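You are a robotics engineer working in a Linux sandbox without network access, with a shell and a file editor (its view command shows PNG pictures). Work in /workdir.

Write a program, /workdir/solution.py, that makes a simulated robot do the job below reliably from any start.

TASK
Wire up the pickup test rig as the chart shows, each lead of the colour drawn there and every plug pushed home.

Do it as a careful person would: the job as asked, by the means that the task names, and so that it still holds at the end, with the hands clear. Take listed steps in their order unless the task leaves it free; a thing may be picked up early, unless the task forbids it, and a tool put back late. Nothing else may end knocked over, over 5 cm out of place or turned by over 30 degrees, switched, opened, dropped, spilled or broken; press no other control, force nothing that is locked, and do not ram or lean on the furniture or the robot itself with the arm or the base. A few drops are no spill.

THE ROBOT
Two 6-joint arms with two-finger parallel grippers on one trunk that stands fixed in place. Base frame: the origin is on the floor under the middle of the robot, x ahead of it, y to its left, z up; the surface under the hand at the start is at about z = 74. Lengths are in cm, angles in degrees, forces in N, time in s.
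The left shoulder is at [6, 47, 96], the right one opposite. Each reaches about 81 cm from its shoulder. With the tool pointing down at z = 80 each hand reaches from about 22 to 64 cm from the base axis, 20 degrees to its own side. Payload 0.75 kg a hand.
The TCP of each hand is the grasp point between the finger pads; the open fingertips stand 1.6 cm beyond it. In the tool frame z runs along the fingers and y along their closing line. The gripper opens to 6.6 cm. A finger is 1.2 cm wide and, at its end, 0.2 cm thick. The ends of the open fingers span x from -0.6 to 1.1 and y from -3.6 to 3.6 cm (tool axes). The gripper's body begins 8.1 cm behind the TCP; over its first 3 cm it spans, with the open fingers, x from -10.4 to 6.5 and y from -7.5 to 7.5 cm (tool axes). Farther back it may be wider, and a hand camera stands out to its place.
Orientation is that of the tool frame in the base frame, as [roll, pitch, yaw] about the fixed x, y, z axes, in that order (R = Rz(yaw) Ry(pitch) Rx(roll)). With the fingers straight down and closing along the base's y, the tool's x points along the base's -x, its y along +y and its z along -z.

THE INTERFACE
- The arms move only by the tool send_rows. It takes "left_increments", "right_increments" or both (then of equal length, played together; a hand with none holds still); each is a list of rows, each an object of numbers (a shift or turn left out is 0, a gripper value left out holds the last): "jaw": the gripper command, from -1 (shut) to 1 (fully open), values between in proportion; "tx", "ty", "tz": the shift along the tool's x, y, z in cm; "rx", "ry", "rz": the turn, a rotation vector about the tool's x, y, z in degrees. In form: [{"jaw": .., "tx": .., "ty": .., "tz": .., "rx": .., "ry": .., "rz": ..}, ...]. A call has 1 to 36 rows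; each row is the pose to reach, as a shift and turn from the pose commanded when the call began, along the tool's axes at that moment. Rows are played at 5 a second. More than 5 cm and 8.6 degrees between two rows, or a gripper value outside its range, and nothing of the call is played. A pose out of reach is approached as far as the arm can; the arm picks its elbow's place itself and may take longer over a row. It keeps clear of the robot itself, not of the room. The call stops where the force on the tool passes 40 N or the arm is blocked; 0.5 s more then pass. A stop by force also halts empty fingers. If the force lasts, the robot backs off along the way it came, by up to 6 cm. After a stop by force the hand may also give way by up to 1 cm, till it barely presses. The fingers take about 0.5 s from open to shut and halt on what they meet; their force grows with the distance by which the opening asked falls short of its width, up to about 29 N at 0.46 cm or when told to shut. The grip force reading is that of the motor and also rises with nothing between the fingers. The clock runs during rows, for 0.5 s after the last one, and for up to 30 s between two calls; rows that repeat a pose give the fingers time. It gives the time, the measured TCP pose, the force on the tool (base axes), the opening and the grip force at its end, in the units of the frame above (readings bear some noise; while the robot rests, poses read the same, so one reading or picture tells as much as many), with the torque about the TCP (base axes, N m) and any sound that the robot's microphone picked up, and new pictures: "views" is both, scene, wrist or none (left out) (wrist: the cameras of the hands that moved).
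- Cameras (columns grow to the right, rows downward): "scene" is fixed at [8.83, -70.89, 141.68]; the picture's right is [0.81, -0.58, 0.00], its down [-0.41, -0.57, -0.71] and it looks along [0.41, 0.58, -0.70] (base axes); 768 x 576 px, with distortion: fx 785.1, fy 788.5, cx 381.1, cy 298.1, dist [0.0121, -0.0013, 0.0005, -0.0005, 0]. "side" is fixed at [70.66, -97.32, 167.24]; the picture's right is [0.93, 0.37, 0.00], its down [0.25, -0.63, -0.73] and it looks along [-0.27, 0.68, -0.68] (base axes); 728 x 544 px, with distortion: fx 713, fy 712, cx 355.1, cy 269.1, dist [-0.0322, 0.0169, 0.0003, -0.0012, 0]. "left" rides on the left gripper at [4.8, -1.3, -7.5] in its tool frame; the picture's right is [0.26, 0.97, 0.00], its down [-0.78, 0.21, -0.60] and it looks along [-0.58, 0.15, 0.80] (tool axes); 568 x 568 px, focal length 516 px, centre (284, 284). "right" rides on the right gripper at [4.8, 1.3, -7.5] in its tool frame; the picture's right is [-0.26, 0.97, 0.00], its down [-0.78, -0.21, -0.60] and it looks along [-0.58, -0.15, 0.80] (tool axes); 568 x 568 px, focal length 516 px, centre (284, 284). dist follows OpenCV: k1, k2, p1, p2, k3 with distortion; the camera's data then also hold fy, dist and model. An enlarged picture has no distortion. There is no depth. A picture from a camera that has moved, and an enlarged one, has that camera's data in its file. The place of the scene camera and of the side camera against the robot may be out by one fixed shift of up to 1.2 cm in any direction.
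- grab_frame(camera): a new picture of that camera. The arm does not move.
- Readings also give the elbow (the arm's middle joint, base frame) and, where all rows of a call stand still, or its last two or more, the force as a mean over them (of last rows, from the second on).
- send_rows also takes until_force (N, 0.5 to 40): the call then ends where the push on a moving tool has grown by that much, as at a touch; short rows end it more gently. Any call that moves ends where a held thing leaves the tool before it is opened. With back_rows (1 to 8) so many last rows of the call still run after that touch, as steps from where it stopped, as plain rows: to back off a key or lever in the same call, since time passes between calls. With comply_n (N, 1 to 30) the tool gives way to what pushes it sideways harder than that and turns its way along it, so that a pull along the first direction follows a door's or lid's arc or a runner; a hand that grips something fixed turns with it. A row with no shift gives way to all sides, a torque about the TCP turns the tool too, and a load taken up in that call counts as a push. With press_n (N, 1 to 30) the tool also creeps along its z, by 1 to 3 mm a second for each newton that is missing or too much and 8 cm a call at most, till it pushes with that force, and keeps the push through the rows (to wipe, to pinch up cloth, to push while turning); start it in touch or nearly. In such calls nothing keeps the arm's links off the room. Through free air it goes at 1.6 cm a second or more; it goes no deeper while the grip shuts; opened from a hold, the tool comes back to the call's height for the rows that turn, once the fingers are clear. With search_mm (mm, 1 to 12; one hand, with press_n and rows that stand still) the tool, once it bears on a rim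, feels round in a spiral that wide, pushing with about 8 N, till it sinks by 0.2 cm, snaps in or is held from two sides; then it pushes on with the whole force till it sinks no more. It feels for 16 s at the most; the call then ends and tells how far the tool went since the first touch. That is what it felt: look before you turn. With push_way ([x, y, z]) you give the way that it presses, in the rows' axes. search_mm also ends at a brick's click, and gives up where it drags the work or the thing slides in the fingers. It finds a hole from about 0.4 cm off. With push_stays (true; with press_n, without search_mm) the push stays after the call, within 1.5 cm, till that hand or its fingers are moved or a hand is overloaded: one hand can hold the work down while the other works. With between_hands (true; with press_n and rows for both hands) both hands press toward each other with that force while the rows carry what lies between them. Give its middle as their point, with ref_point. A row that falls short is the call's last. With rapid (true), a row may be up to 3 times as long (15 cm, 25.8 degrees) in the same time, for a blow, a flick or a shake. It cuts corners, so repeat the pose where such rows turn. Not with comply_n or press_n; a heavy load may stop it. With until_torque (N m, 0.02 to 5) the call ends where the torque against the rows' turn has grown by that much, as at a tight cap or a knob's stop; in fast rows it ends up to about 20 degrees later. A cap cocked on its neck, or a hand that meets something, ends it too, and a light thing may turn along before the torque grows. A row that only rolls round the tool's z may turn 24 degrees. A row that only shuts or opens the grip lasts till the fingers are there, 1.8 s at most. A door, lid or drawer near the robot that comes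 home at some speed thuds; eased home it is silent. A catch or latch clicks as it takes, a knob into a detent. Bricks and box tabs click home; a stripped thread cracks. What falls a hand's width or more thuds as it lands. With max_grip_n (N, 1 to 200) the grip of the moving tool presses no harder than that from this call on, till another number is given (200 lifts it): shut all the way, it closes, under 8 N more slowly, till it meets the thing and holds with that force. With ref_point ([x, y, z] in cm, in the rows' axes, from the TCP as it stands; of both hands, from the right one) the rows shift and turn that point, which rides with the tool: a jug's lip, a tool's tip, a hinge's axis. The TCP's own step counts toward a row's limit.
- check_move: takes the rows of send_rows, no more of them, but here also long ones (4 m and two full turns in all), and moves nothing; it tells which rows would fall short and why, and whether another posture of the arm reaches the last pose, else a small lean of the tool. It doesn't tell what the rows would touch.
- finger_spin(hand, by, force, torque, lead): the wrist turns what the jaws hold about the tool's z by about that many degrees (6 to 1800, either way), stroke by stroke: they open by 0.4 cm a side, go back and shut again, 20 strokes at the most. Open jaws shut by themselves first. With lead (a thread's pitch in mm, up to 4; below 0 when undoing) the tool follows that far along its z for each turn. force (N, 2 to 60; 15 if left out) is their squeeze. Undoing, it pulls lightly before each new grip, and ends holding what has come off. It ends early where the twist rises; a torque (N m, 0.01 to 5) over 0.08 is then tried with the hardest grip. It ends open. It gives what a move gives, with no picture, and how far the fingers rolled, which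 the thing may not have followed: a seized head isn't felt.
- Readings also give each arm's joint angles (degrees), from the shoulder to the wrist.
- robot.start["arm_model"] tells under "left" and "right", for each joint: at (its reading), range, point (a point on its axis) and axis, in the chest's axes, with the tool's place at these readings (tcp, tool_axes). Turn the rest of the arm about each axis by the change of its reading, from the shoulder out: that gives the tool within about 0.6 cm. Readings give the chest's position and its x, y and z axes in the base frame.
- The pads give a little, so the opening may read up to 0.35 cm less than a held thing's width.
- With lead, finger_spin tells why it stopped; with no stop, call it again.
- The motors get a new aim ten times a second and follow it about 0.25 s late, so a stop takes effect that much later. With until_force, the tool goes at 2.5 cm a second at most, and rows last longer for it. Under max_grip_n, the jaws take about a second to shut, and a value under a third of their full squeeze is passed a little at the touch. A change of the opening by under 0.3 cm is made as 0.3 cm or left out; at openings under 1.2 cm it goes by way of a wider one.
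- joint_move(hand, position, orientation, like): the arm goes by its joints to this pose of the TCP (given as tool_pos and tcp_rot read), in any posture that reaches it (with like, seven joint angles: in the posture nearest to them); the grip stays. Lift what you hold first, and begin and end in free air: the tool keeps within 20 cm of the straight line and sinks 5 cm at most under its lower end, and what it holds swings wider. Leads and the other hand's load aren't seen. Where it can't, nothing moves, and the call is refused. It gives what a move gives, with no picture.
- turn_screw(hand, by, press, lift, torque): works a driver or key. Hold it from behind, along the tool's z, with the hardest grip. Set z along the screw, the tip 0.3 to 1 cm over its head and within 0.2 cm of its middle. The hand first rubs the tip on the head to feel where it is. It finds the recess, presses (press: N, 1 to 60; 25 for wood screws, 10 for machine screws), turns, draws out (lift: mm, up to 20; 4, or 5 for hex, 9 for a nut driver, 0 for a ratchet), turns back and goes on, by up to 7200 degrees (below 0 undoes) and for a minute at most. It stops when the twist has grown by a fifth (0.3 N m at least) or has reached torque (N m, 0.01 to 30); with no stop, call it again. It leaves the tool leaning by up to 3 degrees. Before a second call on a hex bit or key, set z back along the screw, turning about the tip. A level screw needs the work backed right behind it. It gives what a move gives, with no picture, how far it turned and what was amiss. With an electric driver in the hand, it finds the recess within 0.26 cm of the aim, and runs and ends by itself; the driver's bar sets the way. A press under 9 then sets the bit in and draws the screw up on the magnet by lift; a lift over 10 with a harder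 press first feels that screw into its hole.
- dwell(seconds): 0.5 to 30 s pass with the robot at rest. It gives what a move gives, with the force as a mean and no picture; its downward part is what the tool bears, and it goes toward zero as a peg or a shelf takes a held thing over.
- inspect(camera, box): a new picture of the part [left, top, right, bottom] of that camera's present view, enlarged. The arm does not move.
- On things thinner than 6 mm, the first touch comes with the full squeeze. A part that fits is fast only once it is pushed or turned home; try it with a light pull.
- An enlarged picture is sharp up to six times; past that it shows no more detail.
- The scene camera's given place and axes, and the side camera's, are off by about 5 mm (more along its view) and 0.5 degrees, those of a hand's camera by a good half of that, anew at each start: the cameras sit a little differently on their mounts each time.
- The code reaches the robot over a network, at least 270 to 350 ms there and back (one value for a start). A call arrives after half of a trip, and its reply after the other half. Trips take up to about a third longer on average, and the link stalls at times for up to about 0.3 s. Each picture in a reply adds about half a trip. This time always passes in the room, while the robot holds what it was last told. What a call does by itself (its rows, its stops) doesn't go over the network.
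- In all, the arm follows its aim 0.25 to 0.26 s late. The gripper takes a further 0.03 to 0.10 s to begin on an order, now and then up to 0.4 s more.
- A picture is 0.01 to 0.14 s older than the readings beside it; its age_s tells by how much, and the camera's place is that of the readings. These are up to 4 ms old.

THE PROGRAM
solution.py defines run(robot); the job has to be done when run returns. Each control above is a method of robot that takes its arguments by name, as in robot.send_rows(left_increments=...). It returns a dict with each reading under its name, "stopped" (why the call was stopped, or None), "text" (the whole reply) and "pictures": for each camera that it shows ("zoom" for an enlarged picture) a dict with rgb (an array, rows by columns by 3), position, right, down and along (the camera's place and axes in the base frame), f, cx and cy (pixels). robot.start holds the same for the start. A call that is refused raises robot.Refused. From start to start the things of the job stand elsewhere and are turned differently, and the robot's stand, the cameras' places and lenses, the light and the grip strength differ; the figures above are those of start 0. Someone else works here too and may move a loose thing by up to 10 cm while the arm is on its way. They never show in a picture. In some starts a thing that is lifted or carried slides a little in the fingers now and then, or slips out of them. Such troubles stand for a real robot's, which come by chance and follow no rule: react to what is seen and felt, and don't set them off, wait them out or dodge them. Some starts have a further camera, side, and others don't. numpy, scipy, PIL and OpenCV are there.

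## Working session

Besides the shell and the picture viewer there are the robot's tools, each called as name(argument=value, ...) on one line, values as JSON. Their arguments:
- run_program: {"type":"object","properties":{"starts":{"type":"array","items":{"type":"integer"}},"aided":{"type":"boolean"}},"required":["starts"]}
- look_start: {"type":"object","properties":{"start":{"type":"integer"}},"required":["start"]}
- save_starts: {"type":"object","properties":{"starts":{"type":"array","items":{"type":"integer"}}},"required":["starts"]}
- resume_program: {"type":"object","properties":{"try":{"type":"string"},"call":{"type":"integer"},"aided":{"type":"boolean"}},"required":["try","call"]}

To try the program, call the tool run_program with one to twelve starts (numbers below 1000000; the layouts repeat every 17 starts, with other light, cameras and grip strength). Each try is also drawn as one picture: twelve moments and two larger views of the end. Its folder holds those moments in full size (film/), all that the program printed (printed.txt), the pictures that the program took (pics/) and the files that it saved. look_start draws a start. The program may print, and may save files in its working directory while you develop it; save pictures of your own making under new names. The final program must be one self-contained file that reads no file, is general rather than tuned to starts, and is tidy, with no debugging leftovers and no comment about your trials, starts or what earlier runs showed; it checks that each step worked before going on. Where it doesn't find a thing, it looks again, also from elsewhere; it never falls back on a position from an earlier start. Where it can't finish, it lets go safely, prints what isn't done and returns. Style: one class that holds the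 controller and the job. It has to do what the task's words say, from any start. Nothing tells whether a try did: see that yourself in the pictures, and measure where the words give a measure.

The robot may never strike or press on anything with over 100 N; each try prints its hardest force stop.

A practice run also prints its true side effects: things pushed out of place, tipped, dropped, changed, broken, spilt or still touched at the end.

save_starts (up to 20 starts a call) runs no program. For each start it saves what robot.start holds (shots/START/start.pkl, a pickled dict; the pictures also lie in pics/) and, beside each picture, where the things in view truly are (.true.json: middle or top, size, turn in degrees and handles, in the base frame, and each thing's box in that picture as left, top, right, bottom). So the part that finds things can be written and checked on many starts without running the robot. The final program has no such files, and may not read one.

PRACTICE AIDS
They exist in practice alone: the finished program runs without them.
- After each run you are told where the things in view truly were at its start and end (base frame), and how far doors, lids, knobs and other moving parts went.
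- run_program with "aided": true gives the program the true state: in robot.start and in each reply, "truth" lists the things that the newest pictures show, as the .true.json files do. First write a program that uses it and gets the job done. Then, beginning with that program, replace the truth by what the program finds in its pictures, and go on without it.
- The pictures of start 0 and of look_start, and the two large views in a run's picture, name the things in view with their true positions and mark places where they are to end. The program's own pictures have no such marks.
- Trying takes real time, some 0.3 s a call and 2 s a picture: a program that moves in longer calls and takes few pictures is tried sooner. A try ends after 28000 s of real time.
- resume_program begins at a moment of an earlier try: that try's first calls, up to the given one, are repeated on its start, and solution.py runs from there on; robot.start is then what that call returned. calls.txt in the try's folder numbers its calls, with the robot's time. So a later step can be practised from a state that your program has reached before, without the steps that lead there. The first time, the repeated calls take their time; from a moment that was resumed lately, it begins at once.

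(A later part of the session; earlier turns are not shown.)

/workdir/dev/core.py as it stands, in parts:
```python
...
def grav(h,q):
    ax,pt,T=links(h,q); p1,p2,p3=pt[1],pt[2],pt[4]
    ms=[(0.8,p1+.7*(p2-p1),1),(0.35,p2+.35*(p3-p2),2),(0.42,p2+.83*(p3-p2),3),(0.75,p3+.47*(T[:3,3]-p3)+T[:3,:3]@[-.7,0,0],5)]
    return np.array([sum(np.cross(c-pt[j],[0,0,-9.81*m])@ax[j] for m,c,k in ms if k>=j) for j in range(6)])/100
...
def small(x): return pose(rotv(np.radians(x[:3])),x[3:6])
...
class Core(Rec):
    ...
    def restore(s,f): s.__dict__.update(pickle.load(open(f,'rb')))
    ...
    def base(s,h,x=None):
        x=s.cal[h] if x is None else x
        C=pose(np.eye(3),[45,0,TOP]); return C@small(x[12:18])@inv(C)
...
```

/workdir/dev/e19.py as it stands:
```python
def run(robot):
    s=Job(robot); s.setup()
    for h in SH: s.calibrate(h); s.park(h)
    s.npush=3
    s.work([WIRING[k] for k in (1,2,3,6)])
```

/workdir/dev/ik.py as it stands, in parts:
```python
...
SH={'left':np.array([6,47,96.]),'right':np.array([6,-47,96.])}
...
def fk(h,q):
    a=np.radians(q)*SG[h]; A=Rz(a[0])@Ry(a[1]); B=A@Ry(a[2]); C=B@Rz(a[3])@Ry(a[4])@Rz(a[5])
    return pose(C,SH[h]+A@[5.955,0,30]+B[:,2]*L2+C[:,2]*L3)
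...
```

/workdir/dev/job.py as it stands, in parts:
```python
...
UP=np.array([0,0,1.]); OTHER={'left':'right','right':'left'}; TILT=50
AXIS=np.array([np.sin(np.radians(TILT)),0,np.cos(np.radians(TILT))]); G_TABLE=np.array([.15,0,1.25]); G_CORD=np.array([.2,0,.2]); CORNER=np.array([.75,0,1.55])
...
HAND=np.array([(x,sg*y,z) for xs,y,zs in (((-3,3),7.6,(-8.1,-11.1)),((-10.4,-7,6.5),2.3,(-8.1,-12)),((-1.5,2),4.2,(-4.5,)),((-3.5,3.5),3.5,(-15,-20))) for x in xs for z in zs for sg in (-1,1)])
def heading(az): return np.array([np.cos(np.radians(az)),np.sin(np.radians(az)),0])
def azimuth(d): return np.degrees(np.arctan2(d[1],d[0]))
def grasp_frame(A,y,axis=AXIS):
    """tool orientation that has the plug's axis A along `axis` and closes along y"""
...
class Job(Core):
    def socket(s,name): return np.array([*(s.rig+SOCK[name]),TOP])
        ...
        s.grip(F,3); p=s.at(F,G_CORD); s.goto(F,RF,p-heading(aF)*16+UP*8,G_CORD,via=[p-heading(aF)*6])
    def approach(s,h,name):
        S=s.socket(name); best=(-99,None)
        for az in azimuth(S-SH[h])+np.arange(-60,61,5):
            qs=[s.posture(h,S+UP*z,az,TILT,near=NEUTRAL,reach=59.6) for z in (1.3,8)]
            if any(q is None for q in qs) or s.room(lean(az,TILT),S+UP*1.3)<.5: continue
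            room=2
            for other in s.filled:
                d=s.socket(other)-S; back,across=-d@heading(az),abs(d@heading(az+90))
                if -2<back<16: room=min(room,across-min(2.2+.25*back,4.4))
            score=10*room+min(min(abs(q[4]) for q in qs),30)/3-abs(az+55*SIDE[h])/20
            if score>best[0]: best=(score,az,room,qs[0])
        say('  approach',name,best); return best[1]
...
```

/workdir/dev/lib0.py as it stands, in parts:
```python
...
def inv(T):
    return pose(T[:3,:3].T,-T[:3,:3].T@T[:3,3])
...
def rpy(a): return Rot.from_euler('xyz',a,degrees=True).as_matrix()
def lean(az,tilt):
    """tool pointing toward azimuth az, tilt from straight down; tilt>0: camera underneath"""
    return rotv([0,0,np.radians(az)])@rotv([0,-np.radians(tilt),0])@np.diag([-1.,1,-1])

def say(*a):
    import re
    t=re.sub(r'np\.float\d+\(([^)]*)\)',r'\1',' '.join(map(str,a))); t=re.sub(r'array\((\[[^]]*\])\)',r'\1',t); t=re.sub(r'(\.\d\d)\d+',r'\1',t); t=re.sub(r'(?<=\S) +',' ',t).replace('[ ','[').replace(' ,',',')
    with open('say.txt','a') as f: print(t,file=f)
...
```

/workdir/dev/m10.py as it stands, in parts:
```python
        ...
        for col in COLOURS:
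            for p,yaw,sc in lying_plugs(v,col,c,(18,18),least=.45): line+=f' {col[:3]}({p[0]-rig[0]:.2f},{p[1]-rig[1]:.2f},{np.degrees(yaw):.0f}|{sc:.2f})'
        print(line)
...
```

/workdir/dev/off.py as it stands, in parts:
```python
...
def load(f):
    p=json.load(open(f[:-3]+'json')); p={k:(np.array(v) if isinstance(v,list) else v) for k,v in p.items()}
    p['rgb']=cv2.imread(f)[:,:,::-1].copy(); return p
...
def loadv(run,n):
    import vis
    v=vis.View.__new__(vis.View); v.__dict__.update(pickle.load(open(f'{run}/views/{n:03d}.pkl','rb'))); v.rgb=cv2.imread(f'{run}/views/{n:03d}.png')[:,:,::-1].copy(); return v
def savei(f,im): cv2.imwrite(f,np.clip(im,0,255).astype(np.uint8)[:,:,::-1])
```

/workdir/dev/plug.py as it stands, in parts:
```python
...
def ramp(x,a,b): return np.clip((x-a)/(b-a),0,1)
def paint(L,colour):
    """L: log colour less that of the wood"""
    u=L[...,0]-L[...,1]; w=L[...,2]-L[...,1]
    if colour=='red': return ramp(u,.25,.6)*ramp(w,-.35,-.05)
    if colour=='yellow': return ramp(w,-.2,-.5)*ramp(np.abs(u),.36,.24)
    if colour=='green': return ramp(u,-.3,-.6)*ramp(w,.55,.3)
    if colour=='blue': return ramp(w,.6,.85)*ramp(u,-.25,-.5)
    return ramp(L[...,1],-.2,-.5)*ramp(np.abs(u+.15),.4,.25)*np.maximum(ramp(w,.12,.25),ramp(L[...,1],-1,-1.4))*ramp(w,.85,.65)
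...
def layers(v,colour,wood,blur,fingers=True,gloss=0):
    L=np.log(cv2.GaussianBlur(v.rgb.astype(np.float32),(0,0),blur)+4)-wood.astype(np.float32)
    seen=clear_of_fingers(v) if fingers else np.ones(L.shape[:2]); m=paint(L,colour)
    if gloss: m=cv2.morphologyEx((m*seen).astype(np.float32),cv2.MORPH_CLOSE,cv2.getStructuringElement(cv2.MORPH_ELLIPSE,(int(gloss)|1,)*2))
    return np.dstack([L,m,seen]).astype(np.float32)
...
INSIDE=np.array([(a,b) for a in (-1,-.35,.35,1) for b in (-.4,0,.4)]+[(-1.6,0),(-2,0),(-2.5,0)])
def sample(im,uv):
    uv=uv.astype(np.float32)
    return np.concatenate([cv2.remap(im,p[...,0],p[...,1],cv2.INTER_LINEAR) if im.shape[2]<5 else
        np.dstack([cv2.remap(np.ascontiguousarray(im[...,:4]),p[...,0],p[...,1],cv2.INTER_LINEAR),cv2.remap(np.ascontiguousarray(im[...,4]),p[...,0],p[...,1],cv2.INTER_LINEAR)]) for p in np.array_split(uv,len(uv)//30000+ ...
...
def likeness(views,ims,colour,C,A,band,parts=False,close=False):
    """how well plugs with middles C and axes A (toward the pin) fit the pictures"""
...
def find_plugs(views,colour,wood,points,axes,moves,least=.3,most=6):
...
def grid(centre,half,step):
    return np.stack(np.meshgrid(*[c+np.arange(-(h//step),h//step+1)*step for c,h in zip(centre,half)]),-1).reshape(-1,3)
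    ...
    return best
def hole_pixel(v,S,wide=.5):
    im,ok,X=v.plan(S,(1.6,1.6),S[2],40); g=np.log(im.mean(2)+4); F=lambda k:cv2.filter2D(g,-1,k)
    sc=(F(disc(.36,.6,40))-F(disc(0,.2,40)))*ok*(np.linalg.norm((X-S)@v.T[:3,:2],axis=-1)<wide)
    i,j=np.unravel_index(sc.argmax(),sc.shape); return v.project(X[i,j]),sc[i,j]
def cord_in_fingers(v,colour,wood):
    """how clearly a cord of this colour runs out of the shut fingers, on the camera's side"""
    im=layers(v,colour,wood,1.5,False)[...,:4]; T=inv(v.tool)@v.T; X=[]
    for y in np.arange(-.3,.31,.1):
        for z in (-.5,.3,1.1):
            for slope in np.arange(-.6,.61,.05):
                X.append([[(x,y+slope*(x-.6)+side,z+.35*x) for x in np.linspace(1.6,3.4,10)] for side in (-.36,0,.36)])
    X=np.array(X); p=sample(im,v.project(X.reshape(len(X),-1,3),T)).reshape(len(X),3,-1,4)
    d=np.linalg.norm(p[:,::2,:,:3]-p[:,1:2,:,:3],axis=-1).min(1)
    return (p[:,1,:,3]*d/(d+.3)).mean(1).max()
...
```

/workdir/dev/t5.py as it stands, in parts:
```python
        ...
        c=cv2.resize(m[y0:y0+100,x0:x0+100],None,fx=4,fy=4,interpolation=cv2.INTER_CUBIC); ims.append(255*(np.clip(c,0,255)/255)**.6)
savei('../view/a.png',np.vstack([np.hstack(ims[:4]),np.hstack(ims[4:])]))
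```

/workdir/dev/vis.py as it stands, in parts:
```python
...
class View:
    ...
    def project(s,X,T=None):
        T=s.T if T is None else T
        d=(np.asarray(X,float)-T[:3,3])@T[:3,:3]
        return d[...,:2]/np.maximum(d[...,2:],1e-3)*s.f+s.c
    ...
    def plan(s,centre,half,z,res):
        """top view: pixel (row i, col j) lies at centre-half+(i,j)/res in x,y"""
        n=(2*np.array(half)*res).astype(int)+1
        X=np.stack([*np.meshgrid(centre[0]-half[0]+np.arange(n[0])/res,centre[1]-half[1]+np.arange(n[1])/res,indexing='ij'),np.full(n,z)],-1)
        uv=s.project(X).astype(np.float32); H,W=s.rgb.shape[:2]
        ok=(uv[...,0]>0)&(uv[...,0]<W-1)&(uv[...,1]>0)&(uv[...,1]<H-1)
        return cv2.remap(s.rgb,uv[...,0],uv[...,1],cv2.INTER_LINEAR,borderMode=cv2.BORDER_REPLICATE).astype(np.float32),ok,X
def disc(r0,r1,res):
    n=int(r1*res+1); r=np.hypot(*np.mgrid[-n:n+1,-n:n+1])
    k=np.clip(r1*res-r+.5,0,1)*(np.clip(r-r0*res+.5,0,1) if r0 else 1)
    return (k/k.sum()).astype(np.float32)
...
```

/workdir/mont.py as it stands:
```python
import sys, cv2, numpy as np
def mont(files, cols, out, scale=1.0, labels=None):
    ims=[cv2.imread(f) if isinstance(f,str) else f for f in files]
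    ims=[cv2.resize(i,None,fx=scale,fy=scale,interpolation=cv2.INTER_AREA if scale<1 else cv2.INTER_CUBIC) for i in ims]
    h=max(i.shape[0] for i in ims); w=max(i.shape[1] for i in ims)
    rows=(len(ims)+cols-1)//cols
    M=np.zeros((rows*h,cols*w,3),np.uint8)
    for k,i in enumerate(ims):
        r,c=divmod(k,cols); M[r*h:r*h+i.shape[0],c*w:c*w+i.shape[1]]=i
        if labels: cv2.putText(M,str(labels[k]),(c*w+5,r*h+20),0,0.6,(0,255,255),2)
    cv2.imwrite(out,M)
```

```bash
cd /workdir; grep 'learn\|tips\|few' runs/027_start4/say.txt | tr '\n' ';'; cd dev; cat > t8.py <<'E'
from off import *
from job import *
class D(Job):
    def __init__(s): pass
for d in sorted(glob.glob('../runs/027_start*')):
    s=D(); s.restore(d+'/before_sN.pkl')
    for h in SH:
        out=f"{d[-7:]} {h} n={len(s.obs[h])}"
        for mode in ('none','lash','flex'):
            def extra(q,x):
                t=grav(h,q)[3:]
                return np.r_[0,0,0,x[18:]*(np.tanh(t/.03) if mode=='lash' else t/.5 if mode=='flex' else 0)]
            def f(x):
                r=[]
                for q,raw,X,n in s.obs[h]:
                    T=s.base(h,x)@fk(h,q+x[:6]+extra(q,x))@inv(fk(h,q))@raw@small(x[6:12]); dd=(X-T[:3,3])@T[:3,:3]; r.append((dd[:,:2]/dd[:,2:]-n).ravel()*516/.5)
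                r=np.concatenate(r); r=np.sign(r)*np.sqrt(2*np.log1p(r*r/8)*4)
                return np.r_[r,x/np.r_[.5,.25,.25,3,3,3,[.25]*3,[.3]*3,.3,.3,.7,1.5,1.5,1,1,1,1]]
            r=least_squares(f,np.r_[s.cal[h],0,0,0],method='lm'); out+=f" | {mode} cost {r.cost:.0f} {r.x[3:6].round(1)} {r.x[18:].round(2) if mode!='none' else ''}"
        print(out)
print([grav(h,q)[3:].round(2) for q,*_ in s.obs['left']], grav('left',np.array([70.8,26,118.5,83.3,-30.1,-49.1]))[3:],grav('left',np.array([25.5,25.4,119.2,100.1,38.3,-135.4]))[3:])
E
python3 t8.py
```

```text
learn left 8 before 3.53 rms 0.02;learn left 9 before 1.12 rms 0.06;learn left 9 before 1.18 rms 0.13;learn left 8 before 0.31 rms 0.12;learn left 10 before 0.82 rms 0.19;learn left 6 before 1.48 rms 0.33;tips left [0.1 -0.09 -0.12] 0.59;learn right 7 before 3.62 rms 1.06;learn right 10 before 1.93 rms 0.69;learn right 7 before 0.43 rms 0.58;learn right 9 before 0.61 rms 0.5;learn right 8 before 0.25 rms 0.45;learn right 7 before 0.41 rms 0.44;tips right [0.01 -0.07 0.17] 0.62;_start0 left n=6 | none cost 15 [-3.1 -1.  -0.5]  | lash cost 13 [-3.1 -1.  -0.5] [-0.03  0.    0.14] | flex cost 14 [-3.1 -1.  -0.5] [-0.13 -0.08  0.09]
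_start0 right n=6 | none cost 13 [0.2 0.8 2.1]  | lash cost 12 [0.2 0.8 2.1] [-0.02 -0.01  0.44] | flex cost 12 [0.2 0.8 2.1] [-0.07  0.01  0.04]
start12 left n=6 | none cost 6 [-1.4  0.7  0.5]  | lash cost 6 [-1.4  0.7  0.5] [-0.01 -0.01 -0.46] | flex cost 6 [-1.4  0.7  0.5] [ 0.03  0.01 -0.08]
start12 right n=4 | none cost 2 [-0.   1.8 -1.9]  | lash cost 2 [-0.   1.8 -1.9] [-0.01  0.    0.18] | flex cost 2 [-0.   1.8 -1.9] [0.11 0.1  0.01]
start15 left n=6 | none cost 16 [ 2.4  0.1 -2.8]  | lash cost 15 [ 2.4  0.1 -2.8] [0.01 0.01 0.68] | flex cost 15 [ 2.4  0.1 -2.9] [0.1  0.01 0.09]
start15 right n=4 | none cost 8 [ 2.   2.5 -0.8]  | lash cost 7 [ 2.1  2.5 -0.6] [ 0.1  -0.02  0.05] | flex cost 7 [ 2.   2.4 -1. ] [0.24 0.12 0.01]
_start2 left n=6 | none cost 14 [-1.3 -3.4  3.8]  | lash cost 13 [-1.3 -3.4  3.7] [ 0.02 -0.01  0.33] | flex cost 13 [-1.3 -3.4  3.7] [ 0.1  -0.04  0.14]
_start2 right n=6 | none cost 5 [ 2.6 -0.  -0.7]  | lash cost 5 [ 2.6 -0.  -0.7] [ 0.01 -0.   -0.08] | flex cost 5 [ 2.6 -0.  -0.7] [ 0.05  0.05 -0.01]
_start4 left n=6 | none cost 31 [-2.9 -4.3  2.6]  | lash cost 26 [-2.9 -4.3  2.7] [ 0.05  0.04 -0.18] | flex cost 30 [-2.9 -4.3  2.6] [ 0.11  0.03 -0.16]
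_start4 right n=6 | none cost 40 [-0.7 -0.2 -3.1]  | lash cost 40 [-0.7 -0.2 -3.1] [-0.01  0.01  0.21] | flex cost 40 [-0.7 -0.2 -3.1] [-0.05  0.01  0.02]
_start7 left n=6 | none cost 8 [-1.5  2.   2.1]  | lash cost 7 [-1.5  2.   2.2] [-0.    0.01  0.08] | flex cost 6 [-1.5  1.9  2.1] [ 0.13  0.16 -0.03]
_start7 right n=4 | none cost 7 [ 1.  -3.5 -3.3]  | lash cost 6 [ 1.1 -3.5 -3.2] [ 0.08 -0.02  0.6 ] | flex cost 6 [ 1.1 -3.4 -3.3] [ 0.18 -0.12  0.01]
[array([ 0.  ,  0.06, -0.  ]), array([ 0.05, -0.04, -0.  ]), array([ 0.26,  0.02, -0.  ]), array([0.01, 0.28, 0.  ]), array([-0.09, -0.03,  0.  ]), array([-0.3 ,  0.05,  0.  ])] [0.214 0.345 0.001] [-0.257 -0.425  0.   ]
```

```bash
cd /workdir; grep -h '^  hole' runs/027_start4/say.txt | cut -c1-40 | tr '\n' ';'; python3 - <<'E'
import cv2,numpy as np
ims=[]
for run,ns in (('027_start0',(26,27,40)),('027_start4',(72,74,75))):
    row=[]
    for n in ns:
        im=cv2.resize(cv2.imread(f'runs/{run}/views/{n:03d}.png')[0:400,:],None,fx=.95,fy=.95,interpolation=cv2.INTER_CUBIC); im=(255*(im/255.)**.8).astype(np.uint8); cv2.putText(im,str(n),(4,20),0,.7,(0,255,255),2); row.append(im)
    ims.append(np.hstack(row))
row=[]
for run,n in (('027_start7',27),('027_start7',28),('027_start2',30)):
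    im=cv2.resize(cv2.imread(f'runs/{run}/views/{n:03d}.png'),None,fx=.95,fy=.95,interpolation=cv2.INTER_CUBIC); cv2.putText(im,str(n),(4,20),0,.7,(0,255,255),2); row.append(im)
ims.append(np.hstack(row))
cv2.imwrite('view/a.png',np.vstack(ims))
E
grep -m3 hanging runs/027_start7/say.txt runs/027_start2/say.txt
```

```text
  hole [-0.21 -0.11 0.09] 1.05 lean [-0.;  hole [-0.17 -0.16 0.08] 1.17 lean [-0.;  hole [-0.01 0.02 0.03] 1.71 lean [0. -;  hole [-0.03 0.04 0.04] 1.05 lean [0. 0;  hole [0. 0. 0.] 0.18 lean [-0.06 0.03 ;  hole [0. 0. 0.] 0.22 lean [-0.05 0.01 ;  hole [-0.05 -0.07 0.08] 1.36 lean [-0.;  hole [-0.02 -0.06 0.1 ] 1.24 lean [-0.;runs/027_start7/say.txt:  hanging [18, 19] [([1.78, -0.54, -0.15], [-0.07, -0.09, -0.99], 0.64)]
runs/027_start7/say.txt:  hanging [27, 28] []
runs/027_start7/say.txt:FAIL no hanging plug call 56 t 158.2 6.6 0.32
runs/027_start2/say.txt:  hanging [20, 21] [([3.1, 0.03, -0.43], [-0.01, -0.06, -1. ], 0.58)]
runs/027_start2/say.txt:  hanging [29, 30] []
runs/027_start2/say.txt:FAIL no hanging plug call 59 t 174.8 6.59 0.23
```

View /workdir/view/a.png

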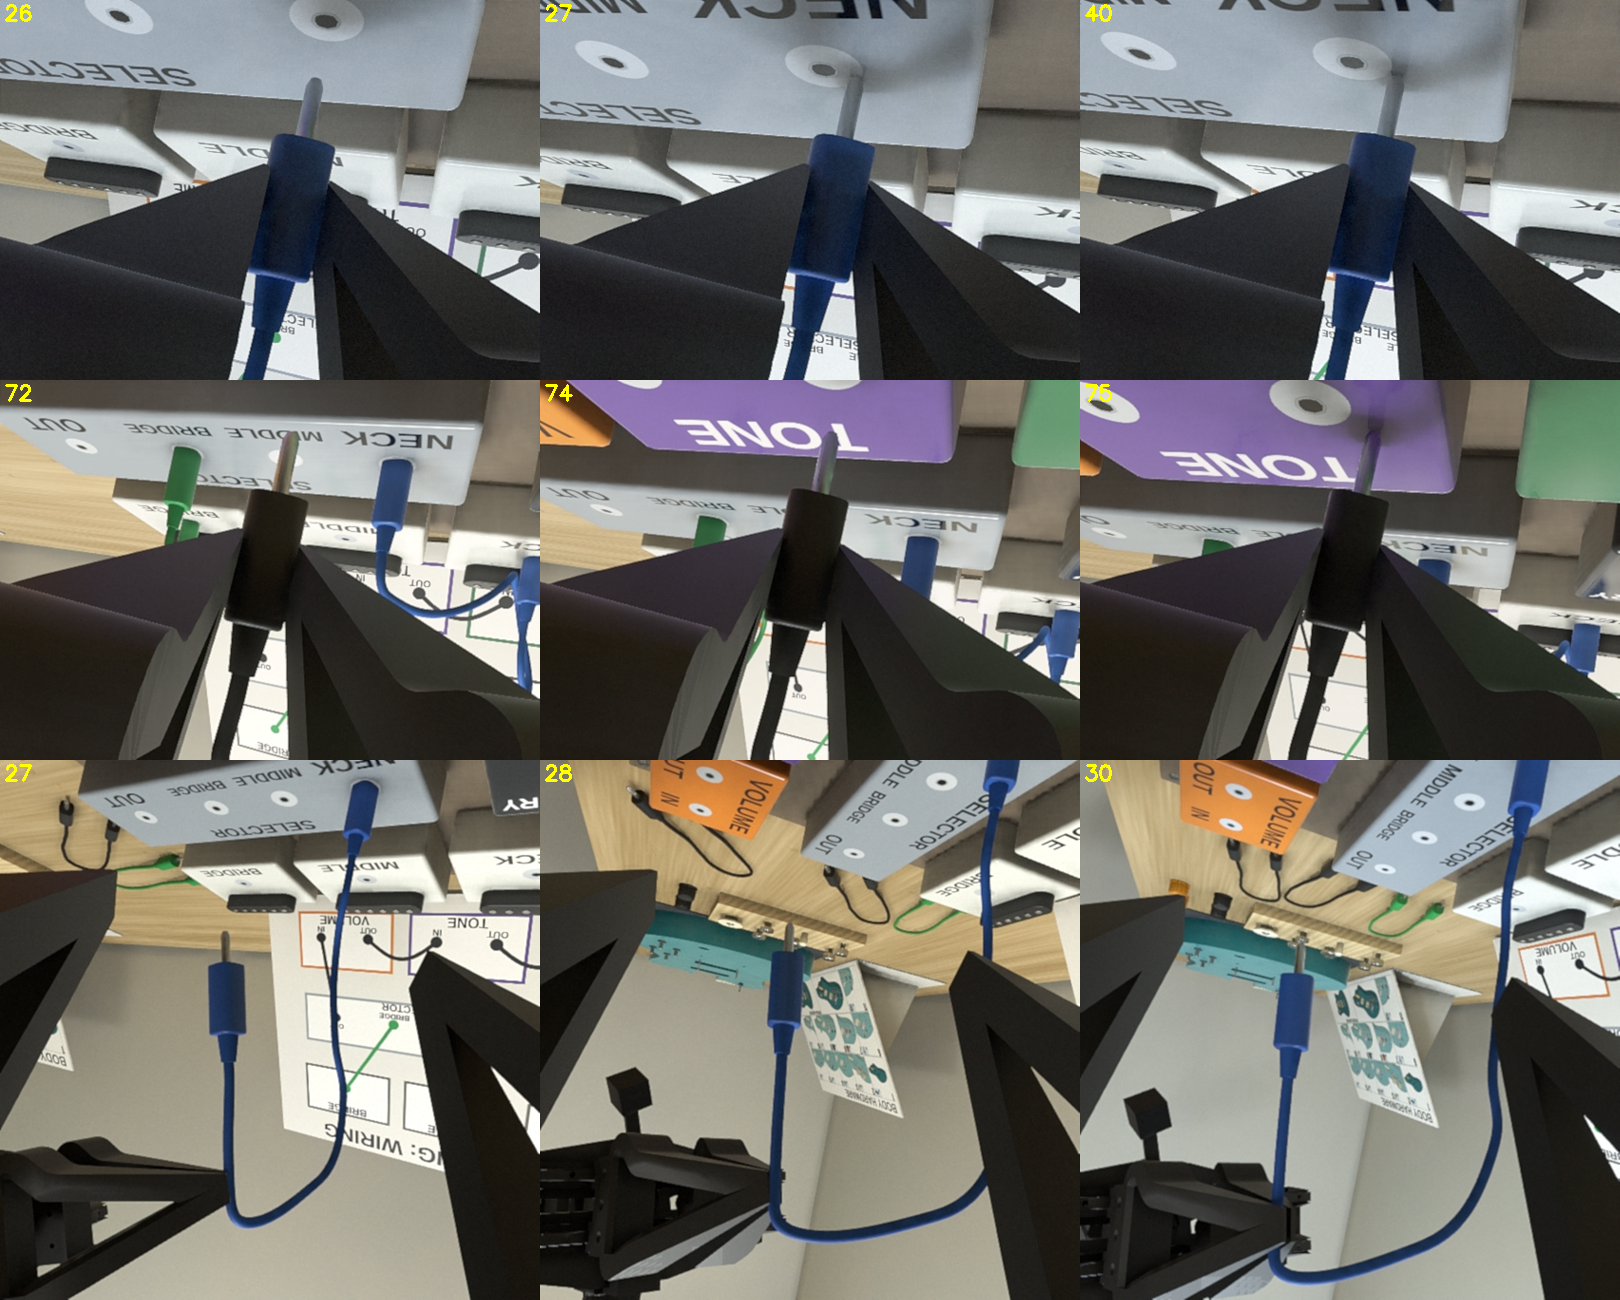

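```bash
cd /workdir/dev; cat > t9.py <<'E'
from off import *
from job import *
import re,collections
stats=collections.defaultdict(list)
for d in sorted(glob.glob('../runs/02[67]_start*')):
    st=pickle.load(open(sorted(glob.glob(d+'/before_*'))[0],'rb')); col=None
    for l in open(d+'/say.txt'):
        x=re.findall(r'-?\d+\.?\d*',l)
        if l.startswith('=='): col=l.split()[1]
        elif l.startswith('  in hand'):
            v=loadv(d,int(x[0])-2); C=np.array(x[1:4],float); P=C+INSIDE[:12,:1]*AXIS+INSIDE[:12,1:]*[0,.8,0]
            L=sample(layers(v,col,st['wood'][v.h],1.5,False)[...,:4],v.project(P,inv(v.tool)@v.T)[None])[0]; m=np.median(L,0)
            stats[col].append((m[0]-m[1],m[2]-m[1],m[1],L[:,3].mean()))
for c,a in stats.items(): a=np.array(a); print(c,len(a),'u,w,g,fill min',a.min(0),'med',np.median(a,0),'max',a.max(0))
for d,n,uv in (('027_start7',27,(240,250)),('027_start7',28,(260,240)),('027_start2',30,(228,265))):
    st=pickle.load(open(f'../runs/{d}/before_sN.pkl','rb')); v=loadv('../runs/'+d,n); L=layers(v,'blue',st['wood'][v.h],1.5,False)[uv[1],uv[0]]; print(v.rgb[uv[1],uv[0]],L[0]-L[1],L[2]-L[1],L[1],L[3])
    if n==28: vs=[loadv('../runs/'+d,27),v]; g=st
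p=(vs[0].T@[0,0,15,1])[:3]
P=find_plugs(vs,'blue',g['wood']['left'],grid([44.3,13.5,91],(6,6,6),.3),[-UP],free_moves,.2); print(P)
ims=[layers(v,'blue',g['wood']['left'],1.5,gloss=25) for v in vs]; print(likeness(vs,ims,'blue',P[0][0][None],P[0][1][None],.1,True))
E
python3 t9.py
```

```text
yellow 4 u,w,g,fill min [ 0.109 -1.409 -1.142  1.   ] med [ 0.119 -1.147 -0.993  1.   ] max [ 0.155 -1.077 -0.792  1.   ]
green 16 u,w,g,fill min [-0.976 -0.469 -1.42   1.   ] med [-0.843 -0.366 -1.047  1.   ] max [-0.74  -0.333 -0.836  1.   ]
black 24 u,w,g,fill min [-0.108 -0.068 -2.908  0.976] med [-0.025  0.103 -2.092  1.   ] max [ 0.103  0.178 -1.862  1.   ]
red 14 u,w,g,fill min [ 0.862 -0.159 -2.296  0.696] med [ 0.985 -0.063 -2.087  0.835] max [ 1.173 -0.006 -1.711  0.964]
blue 11 u,w,g,fill min [-0.615  0.641 -1.886  0.345] med [-0.516  0.787 -1.645  0.581] max [-0.418  0.864 -1.418  0.869]
[25 41 70] -0.57161736 0.80056 -1.1879196 0.8022399
[29 41 60] -0.47213078 0.67854404 -1.1933255 0.27915272
[ 36  60 105] -0.5666015 0.7765479 -1.0590053 0.70619154
[(array([44.36, 12.75, 90.85]), array([-0.096, -0.203, -0.974]), np.float64(0.45606749183591494))]
[[0.631 0.773 0.753 0.646 0.791 0.644]]
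```

```bash
cd /workdir/dev; python3 - <<'E'
p=open('plug.py').read()
p=p.replace("ramp(u,.25,.6)*ramp(w,-.35,-.05)","ramp(u,.25,.6)*ramp(w,-.45,-.18)").replace("ramp(w,.6,.85)*ramp(u,-.25,-.5)","ramp(w,.47,.66)*ramp(u,-.24,-.42)")
a=p.index("def hole_pixel"); b=p.index("def cord_in_fingers")
p=p[:a]+'''def hole_pixel(v,S,wide):
    """the dark hole in its bright ring that is seen nearest to where S should be"""
    im,ok,X=v.plan(S,(2,2),S[2],40); g=cv2.GaussianBlur(np.log(im.min(2)+4),(0,0),2.5)
    ring=[np.roll(g,np.round(19*heading(a)[:2]).astype(int),(0,1)) for a in range(0,360,30)]
    off=np.linalg.norm(v.project(X)-v.project(S),axis=-1)/v.f[0]*np.linalg.norm(S-v.T[:3,3])
    sc=(np.sort(ring,0)[2:8].mean(0)-cv2.filter2D(g,-1,disc(0,.19,40)))*ok*np.exp(-.5*(off/wide)**2)
    i,j=np.unravel_index(sc.argmax(),sc.shape); near=np.linalg.norm(X-X[i,j],axis=-1)<.25
    sc=(cv2.filter2D(g,-1,disc(.36,.56,40))-cv2.filter2D(g,-1,disc(0,.2,40)))*ok*near
    i,j=np.unravel_index(sc.argmax(),sc.shape); return v.project(X[i,j]),sc[i,j]
'''+p[b:]
open('plug.py','w').write(p)
l=open('lib0.py').read()
l=l.replace("def lean(az,tilt):","def heading(az): return np.array([np.cos(np.radians(az)),np.sin(np.radians(az)),0])\ndef azimuth(d): return np.degrees(np.arctan2(d[1],d[0]))\ndef lean(az,tilt):")
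open('lib0.py','w').write(l)
j=open('job.py').read()
j=j.replace("def heading(az): return np.array([np.cos(np.radians(az)),np.sin(np.radians(az)),0])\ndef azimuth(d): return np.degrees(np.arctan2(d[1],d[0]))\n","")
open('job.py','w').write(j)
E
cat > t10.py <<'E'
from off import *
from job import *
import re
class D(Job):
    def __init__(s): pass
ims=[]
for d in sorted(glob.glob('../runs/027_start*')):
    s=D(); s.restore(d+'/before_sN.pkl')
    for l in open(d+'/say.txt'):
        x=re.findall(r'-?\d+\.?\d*',l)
        if l.startswith('  approach'): name=l.split()[1]
        elif l.startswith('  ref'):
            v=loadv(d,int(x[0])); uv,sc=hole_pixel(v,s.socket(name),.8); im=cv2.resize(cv2.getRectSubPix(v.rgb,(110,70),tuple(map(float,uv))),None,fx=1.6,fy=1.6); im=(255*(im/255)**.7).astype(np.uint8)
            cv2.circle(im,(88,56),2,(255,0,255),-1); cv2.putText(im,f'{sc:.2f}',(2,12),0,.45,(255,255,0)); ims.append(im)
while len(ims)%8: ims.append(ims[0]*0)
savei('../view/a.png',np.vstack([np.hstack(ims[i:i+8]) for i in range(0,len(ims),8)]))
E
python3 t10.py
```

```text
(no output)
```

View /workdir/view/a.png

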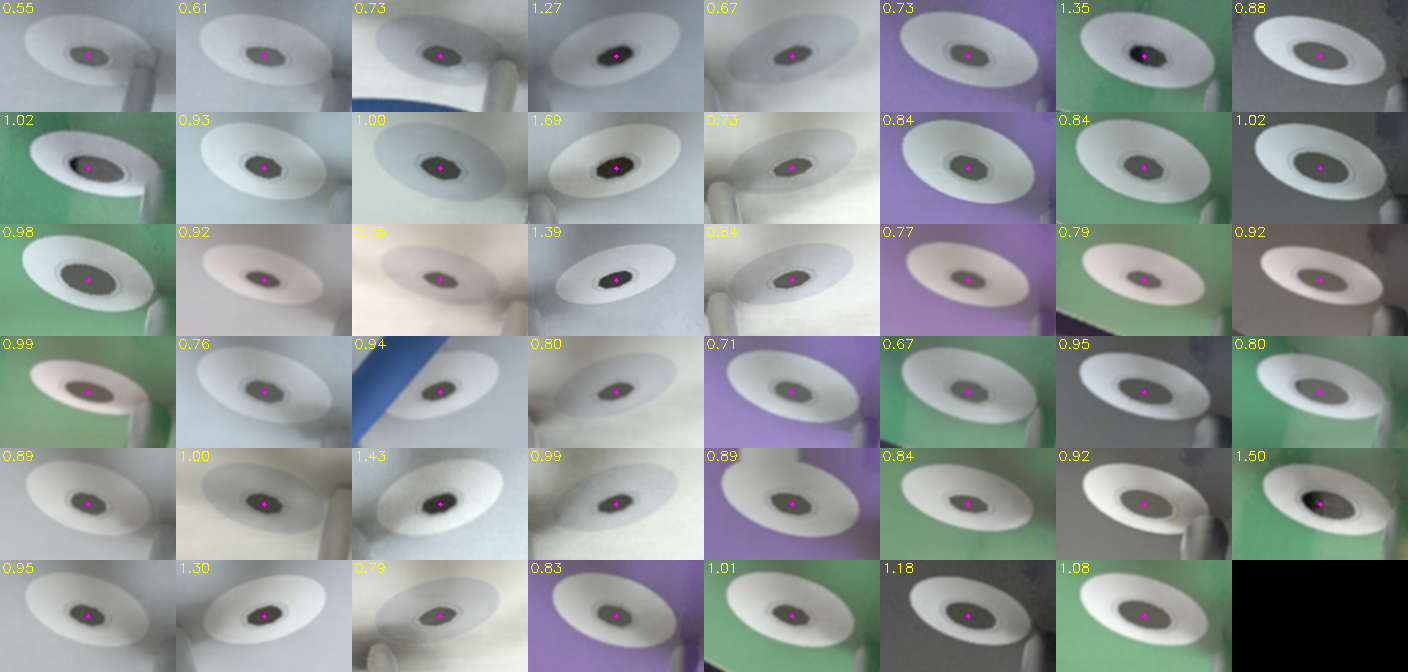

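```bash
cd /workdir/dev && wc -l lib0.py ik.py vis.py plug.py core.py job.py e19.py && cat lib0.py ik.py
```

```text
   53 lib0.py
   21 ik.py
   83 vis.py
  156 plug.py
  180 core.py
  207 job.py
    5 e19.py
  705 total
import numpy as np, cv2, pickle, time, os
from scipy.spatial.transform import Rotation as Rot

def unit(v):
    v=np.asarray(v,float); return v/np.linalg.norm(v)
def pose(R,p):
    T=np.eye(4); T[:3,:3]=R; T[:3,3]=p; return T
def inv(T):
    return pose(T[:3,:3].T,-T[:3,:3].T@T[:3,3])
def rotv(v): return Rot.from_rotvec(v).as_matrix()
def rpy(a): return Rot.from_euler('xyz',a,degrees=True).as_matrix()
def heading(az): return np.array([np.cos(np.radians(az)),np.sin(np.radians(az)),0])
def azimuth(d): return np.degrees(np.arctan2(d[1],d[0]))
def lean(az,tilt):
    """tool pointing toward azimuth az, tilt from straight down; tilt>0: camera underneath"""
    return rotv([0,0,np.radians(az)])@rotv([0,-np.radians(tilt),0])@np.diag([-1.,1,-1])

def say(*a):
    import re
    t=re.sub(r'np\.float\d+\(([^)]*)\)',r'\1',' '.join(map(str,a))); t=re.sub(r'array\((\[[^]]*\])\)',r'\1',t); t=re.sub(r'(\.\d\d)\d+',r'\1',t); t=re.sub(r'(?<=\S) +',' ',t).replace('[ ','[').replace(' ,',',')
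    with open('say.txt','a') as f: print(t,file=f)
np.set_printoptions(precision=2,suppress=True,linewidth=170)
class Rec:
    def __init__(s,robot):
        s.r=robot; s.log=[]; s.last=dict(robot.start); s.log.append(('start',{},s.strip(robot.start)))
    def strip(s,o):
        o=dict(o); o['pictures']={c:{k:v for k,v in p.items() if k!='rgb'} for c,p in o.get('pictures',{}).items()}; return o
    def call(s,name,**k):
        o=getattr(s.r,name)(**k); s.log.append((name,k,s.strip(o)))
        s.last.update({a:b for a,b in o.items() if a!='pictures'})
        return o
    def save(s): pickle.dump(s.log,open('log.pkl','wb'))
    def T(s,h): return pose(rpy(s.last[h+'_tcp_rot']),s.last[h+'_tool_pos'])
    def rows(s,D,jaw=None,cm=3.5,deg=7,hold=0):
        rv=Rot.from_matrix(D[:3,:3]).as_rotvec(degrees=True); t=D[:3,3]
        n=max(1,int(np.ceil(max(np.linalg.norm(t)/cm,np.linalg.norm(rv)/deg))))
        out=[]
        for f in list(np.arange(1,n+1)/n)+[1]*hold:
            r=dict(zip(('tx','ty','tz','rx','ry','rz'),map(float,np.r_[t*f,rv*f])))
            if jaw is not None: r['jaw']=jaw
            out.append(r)
        return out
    def go(s,h,T,jaw=None,cm=3.5,deg=7,hold=1,**k):
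        D=inv(s.T(h))@T
        return s.call('send_rows',**{h+'_increments':s.rows(D,jaw,cm,deg,hold)},**k)
    def shift(s,h,d,jaw=None,cm=3.5,hold=1,**k):
        T=s.T(h); T[:3,3]+=d
        return s.go(h,T,jaw,cm=cm,hold=hold,**k)
    def jaw(s,h,j,n=1,**k):
        return s.call('send_rows',**{h+'_increments':[{'jaw':j}]*n},**k)
    def show(s,h,tag=''):
        l=s.last
        say(len(s.log)-1,tag,'t',l['time'],l[h+'_tool_pos'],l[h+'_tcp_rot'],'F',l[h+'_contact_force'],'w',l[h+'_gripper_width'],l[h+'_grip_force'],'q',l[h+'_joint angles'],l['stopped'])
from lib0 import *
SH={'left':np.array([6,47,96.]),'right':np.array([6,-47,96.])}
SG={'left':np.array([-1,1,1,-1,1,-1]),'right':np.ones(6)}
L1=np.hypot(5.955,30); OFF=np.arctan2(5.955,30); L2=30.0; L3=19.975
LO=np.array([-175,-104,2,-175,-105,-175]); HI=np.array([175,70,178,175,126,175])
def Rz(a): return rotv([0,0,a])
def Ry(a): return rotv([0,a,0])
def fk(h,q):
    a=np.radians(q)*SG[h]; A=Rz(a[0])@Ry(a[1]); B=A@Ry(a[2]); C=B@Rz(a[3])@Ry(a[4])@Rz(a[5])
    return pose(C,SH[h]+A@[5.955,0,30]+B[:,2]*L2+C[:,2]*L3)
def ik(h,T):
    """both wrist postures, elbow up; and the wrist's distance"""
    w=T[:3,3]-L3*T[:3,2]-SH[h]; d=np.linalg.norm(w)
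    a1=np.arctan2(w[1],w[0]); dd=min(d,L1+L2-1e-6)
    bend=np.pi-np.arccos(np.clip((L1**2+L2**2-dd**2)/(2*L1*L2),-1,1))
    a2=np.arctan2(np.hypot(w[0],w[1]),w[2])-np.arctan2(L2*np.sin(bend),L1+L2*np.cos(bend))-OFF; a3=bend+OFF
    W=(Rz(a1)@Ry(a2+a3)).T@T[:3,:3]
    a5=np.arccos(np.clip(W[2,2],-1,1)); a4=np.arctan2(W[1,2],W[0,2]); a6=np.arctan2(W[2,1],-W[2,0])
    wrap=lambda x:(x+np.pi)%(2*np.pi)-np.pi
    return [np.degrees([a1,a2,a3,a4,a5,a6])*SG[h],np.degrees([a1,a2,a3,wrap(a4+np.pi),-a5,wrap(a6+np.pi)])*SG[h]],d
def q6(o,h): return np.array(o[h+'_joint angles'])[[0,1,3,4,5,6]]
```

```bash
cd /workdir/dev && cat vis.py
```

```text
from lib0 import *
from scipy.optimize import least_squares
from scipy import ndimage as ndi
SOCK={'pN':(10.6,11),'pM':(10.6,0),'pB':(10.6,-11),'sN':(0,3.6),'sM':(0,-1.2),'sB':(0,-6),'sO':(0,-12),'bat':(0,12.5),
      'aP':(-10.8,13.4),'aI':(-10.8,8.6),'tO':(-10.8,2.4),'tI':(-10.8,-2.4),'vO':(-10.8,-8.6),'vI':(-10.8,-13.4)}
TOP=78.2
class View:
    def __init__(s,p):
        s.rgb=p['rgb']; s.T=pose(np.array([p['right'],p['down'],p['along']]).T,p['position'])
        U,_,V=np.linalg.svd(s.T[:3,:3]); s.T[:3,:3]=U@V
        s.f=np.array([p['f'],p.get('fy',p['f'])],float); s.c=np.array([p['cx'],p['cy']],float)-.5
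        if 'dist' in p:
            K=np.array([[s.f[0],0,s.c[0]],[0,s.f[1],s.c[1]],[0,0,1]]); s.rgb=cv2.undistort(s.rgb,K,np.array(p['dist'],float))
    def project(s,X,T=None):
        T=s.T if T is None else T
        d=(np.asarray(X,float)-T[:3,3])@T[:3,:3]
        return d[...,:2]/np.maximum(d[...,2:],1e-3)*s.f+s.c
    def ray(s,uv,T=None):
        T=s.T if T is None else T
        uv=np.asarray(uv,float)
        return np.concatenate([(uv-s.c)/s.f,np.ones(uv.shape[:-1]+(1,))],-1)@T[:3,:3].T
    def hit(s,uv,z,T=None):
        T=s.T if T is None else T
        d=s.ray(uv,T); return T[:3,3]+d*((z-T[2,3])/d[...,2:])
    def plan(s,centre,half,z,res):
        """top view: pixel (row i, col j) lies at centre-half+(i,j)/res in x,y"""
        n=(2*np.array(half)*res).astype(int)+1
        X=np.stack([*np.meshgrid(centre[0]-half[0]+np.arange(n[0])/res,centre[1]-half[1]+np.arange(n[1])/res,indexing='ij'),np.full(n,z)],-1)
        uv=s.project(X).astype(np.float32); H,W=s.rgb.shape[:2]
        ok=(uv[...,0]>0)&(uv[...,0]<W-1)&(uv[...,1]>0)&(uv[...,1]<H-1)
        return cv2.remap(s.rgb,uv[...,0],uv[...,1],cv2.INTER_LINEAR,borderMode=cv2.BORDER_REPLICATE).astype(np.float32),ok,X
def disc(r0,r1,res):
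    n=int(r1*res+1); r=np.hypot(*np.mgrid[-n:n+1,-n:n+1])
    k=np.clip(r1*res-r+.5,0,1)*(np.clip(r-r0*res+.5,0,1) if r0 else 1)
    return (k/k.sum()).astype(np.float32)
def ring_spots(v,centre,half,res=16):
    im,ok,X=v.plan(centre,half,TOP,res)
    g=im.min(2); F=lambda a,k:cv2.filter2D(a,-1,k)
    ring=disc(.38,.6,res); m=F(g,ring); sd=np.sqrt(np.maximum(F(g*g,ring)-m*m,0))
    hole=F(g,disc(0,.2,res)); sat=F(im.max(2)-g,ring)
    sc=(m-hole)/(sd+.06*m+.15*sat+2)*(F(ok.astype(np.float32),ring)>.99)
    pk=np.argwhere((sc==ndi.maximum_filter(sc,res))&(sc>1.6))
    out=[]
    for i,j in pk:
        r=int(.42*res)
        if min(i,j)<r or i+r>=g.shape[0] or j+r>=g.shape[1]: continue
        w=np.clip(m[i,j]-.25*(m[i,j]-hole[i,j])-g[i-r:i+r+1,j-r:j+r+1],0,.5*(m[i,j]-hole[i,j]))*(np.hypot(*np.mgrid[-r:r+1,-r:r+1])<=r)
        out.append([*v.project((X[i-r:i+r+1,j-r:j+r+1]*w[...,None]).sum((0,1))/w.sum()),sc[i,j]])
    return np.array(out).reshape(-1,3)
def nudge(T,x):
    return pose(rotv(x[:3])@T[:3,:3],T[:3,3]+x[3:6])
def fit_camera(v,X,uv,sig_rot,sig_pos,px=.4):
    f=lambda x:np.r_[(v.project(X,nudge(v.T,x))-uv).ravel()/px,x[:3]/np.radians(sig_rot),x[3:]/sig_pos]
    r=least_squares(f,np.zeros(6)); return nudge(v.T,r.x),r
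def match_sockets(v,X,spots,max_deg=9,tol=.8):
    """pair the seen rings with the rig's sockets by turning the camera"""
    if len(spots)<2: return []
    a=X-v.T[:3,3]; dist=np.linalg.norm(a,axis=1); a=a/dist[:,None]
    b=v.ray(spots[:,:2]); b/=np.linalg.norm(b,axis=1)[:,None]
    I,J=np.nonzero(a@b.T>np.cos(np.radians(max_deg))); best=(0,[])
    for m in range(len(I)):
        for n in range(m):
            if I[m]==I[n] or J[m]==J[n]: continue
            A,B=a[[I[m],I[n]]],b[[J[m],J[n]]]
            if abs(np.linalg.norm(A[0]-A[1])/np.linalg.norm(B[0]-B[1])-1)>.1: continue
            U,_,V=np.linalg.svd(A.T@B); Rm=U@np.diag([1,1,np.linalg.det(U@V)])@V
            ang=np.degrees(np.arccos(np.clip((np.trace(Rm)-1)/2,-1,1)))
            if ang>max_deg: continue
            e=np.linalg.norm(a[:,None]-(b@Rm.T)[None],axis=2)*dist[:,None]
            k=e.argmin(1); e=e.min(1); good=e<tol
            s=((1-.4*e[good]/tol)*np.minimum(spots[k[good],2],4)).sum()-.1*ang
            if s>best[0]: best=(s,[(i,k[i]) for i in np.nonzero(good)[0]])
    return best[1]
def rig_rough(v):
    im,ok,X=v.plan((45,0),(35,35),TOP,4)
    r,g,b=np.moveaxis(cv2.GaussianBlur(im,(0,0),1)+4,2,0)
    ms=[(g>1.2*r)&(g>1.1*b),(b>1.35*g)&(r>1.08*g),(r>1.45*g)&(g>1.7*b)]
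    k=np.ones((25,33),np.float32)/825
    sc=sum(np.roll(cv2.filter2D((m&ok).astype(np.float32),-1,k),int(-dy*4),1) for m,dy in zip(ms,(11,0,-11)))
    i,j=np.unravel_index(cv2.GaussianBlur(sc,(0,0),3).argmax(),sc.shape)
    return X[i,j,:2]+[10.8,0],sc[i,j]
def sockets(c,yaw=0):
    P=np.array([(*p,0) for p in SOCK.values()]); return P@rotv([0,0,yaw]).T+[c[0],c[1],TOP]
```

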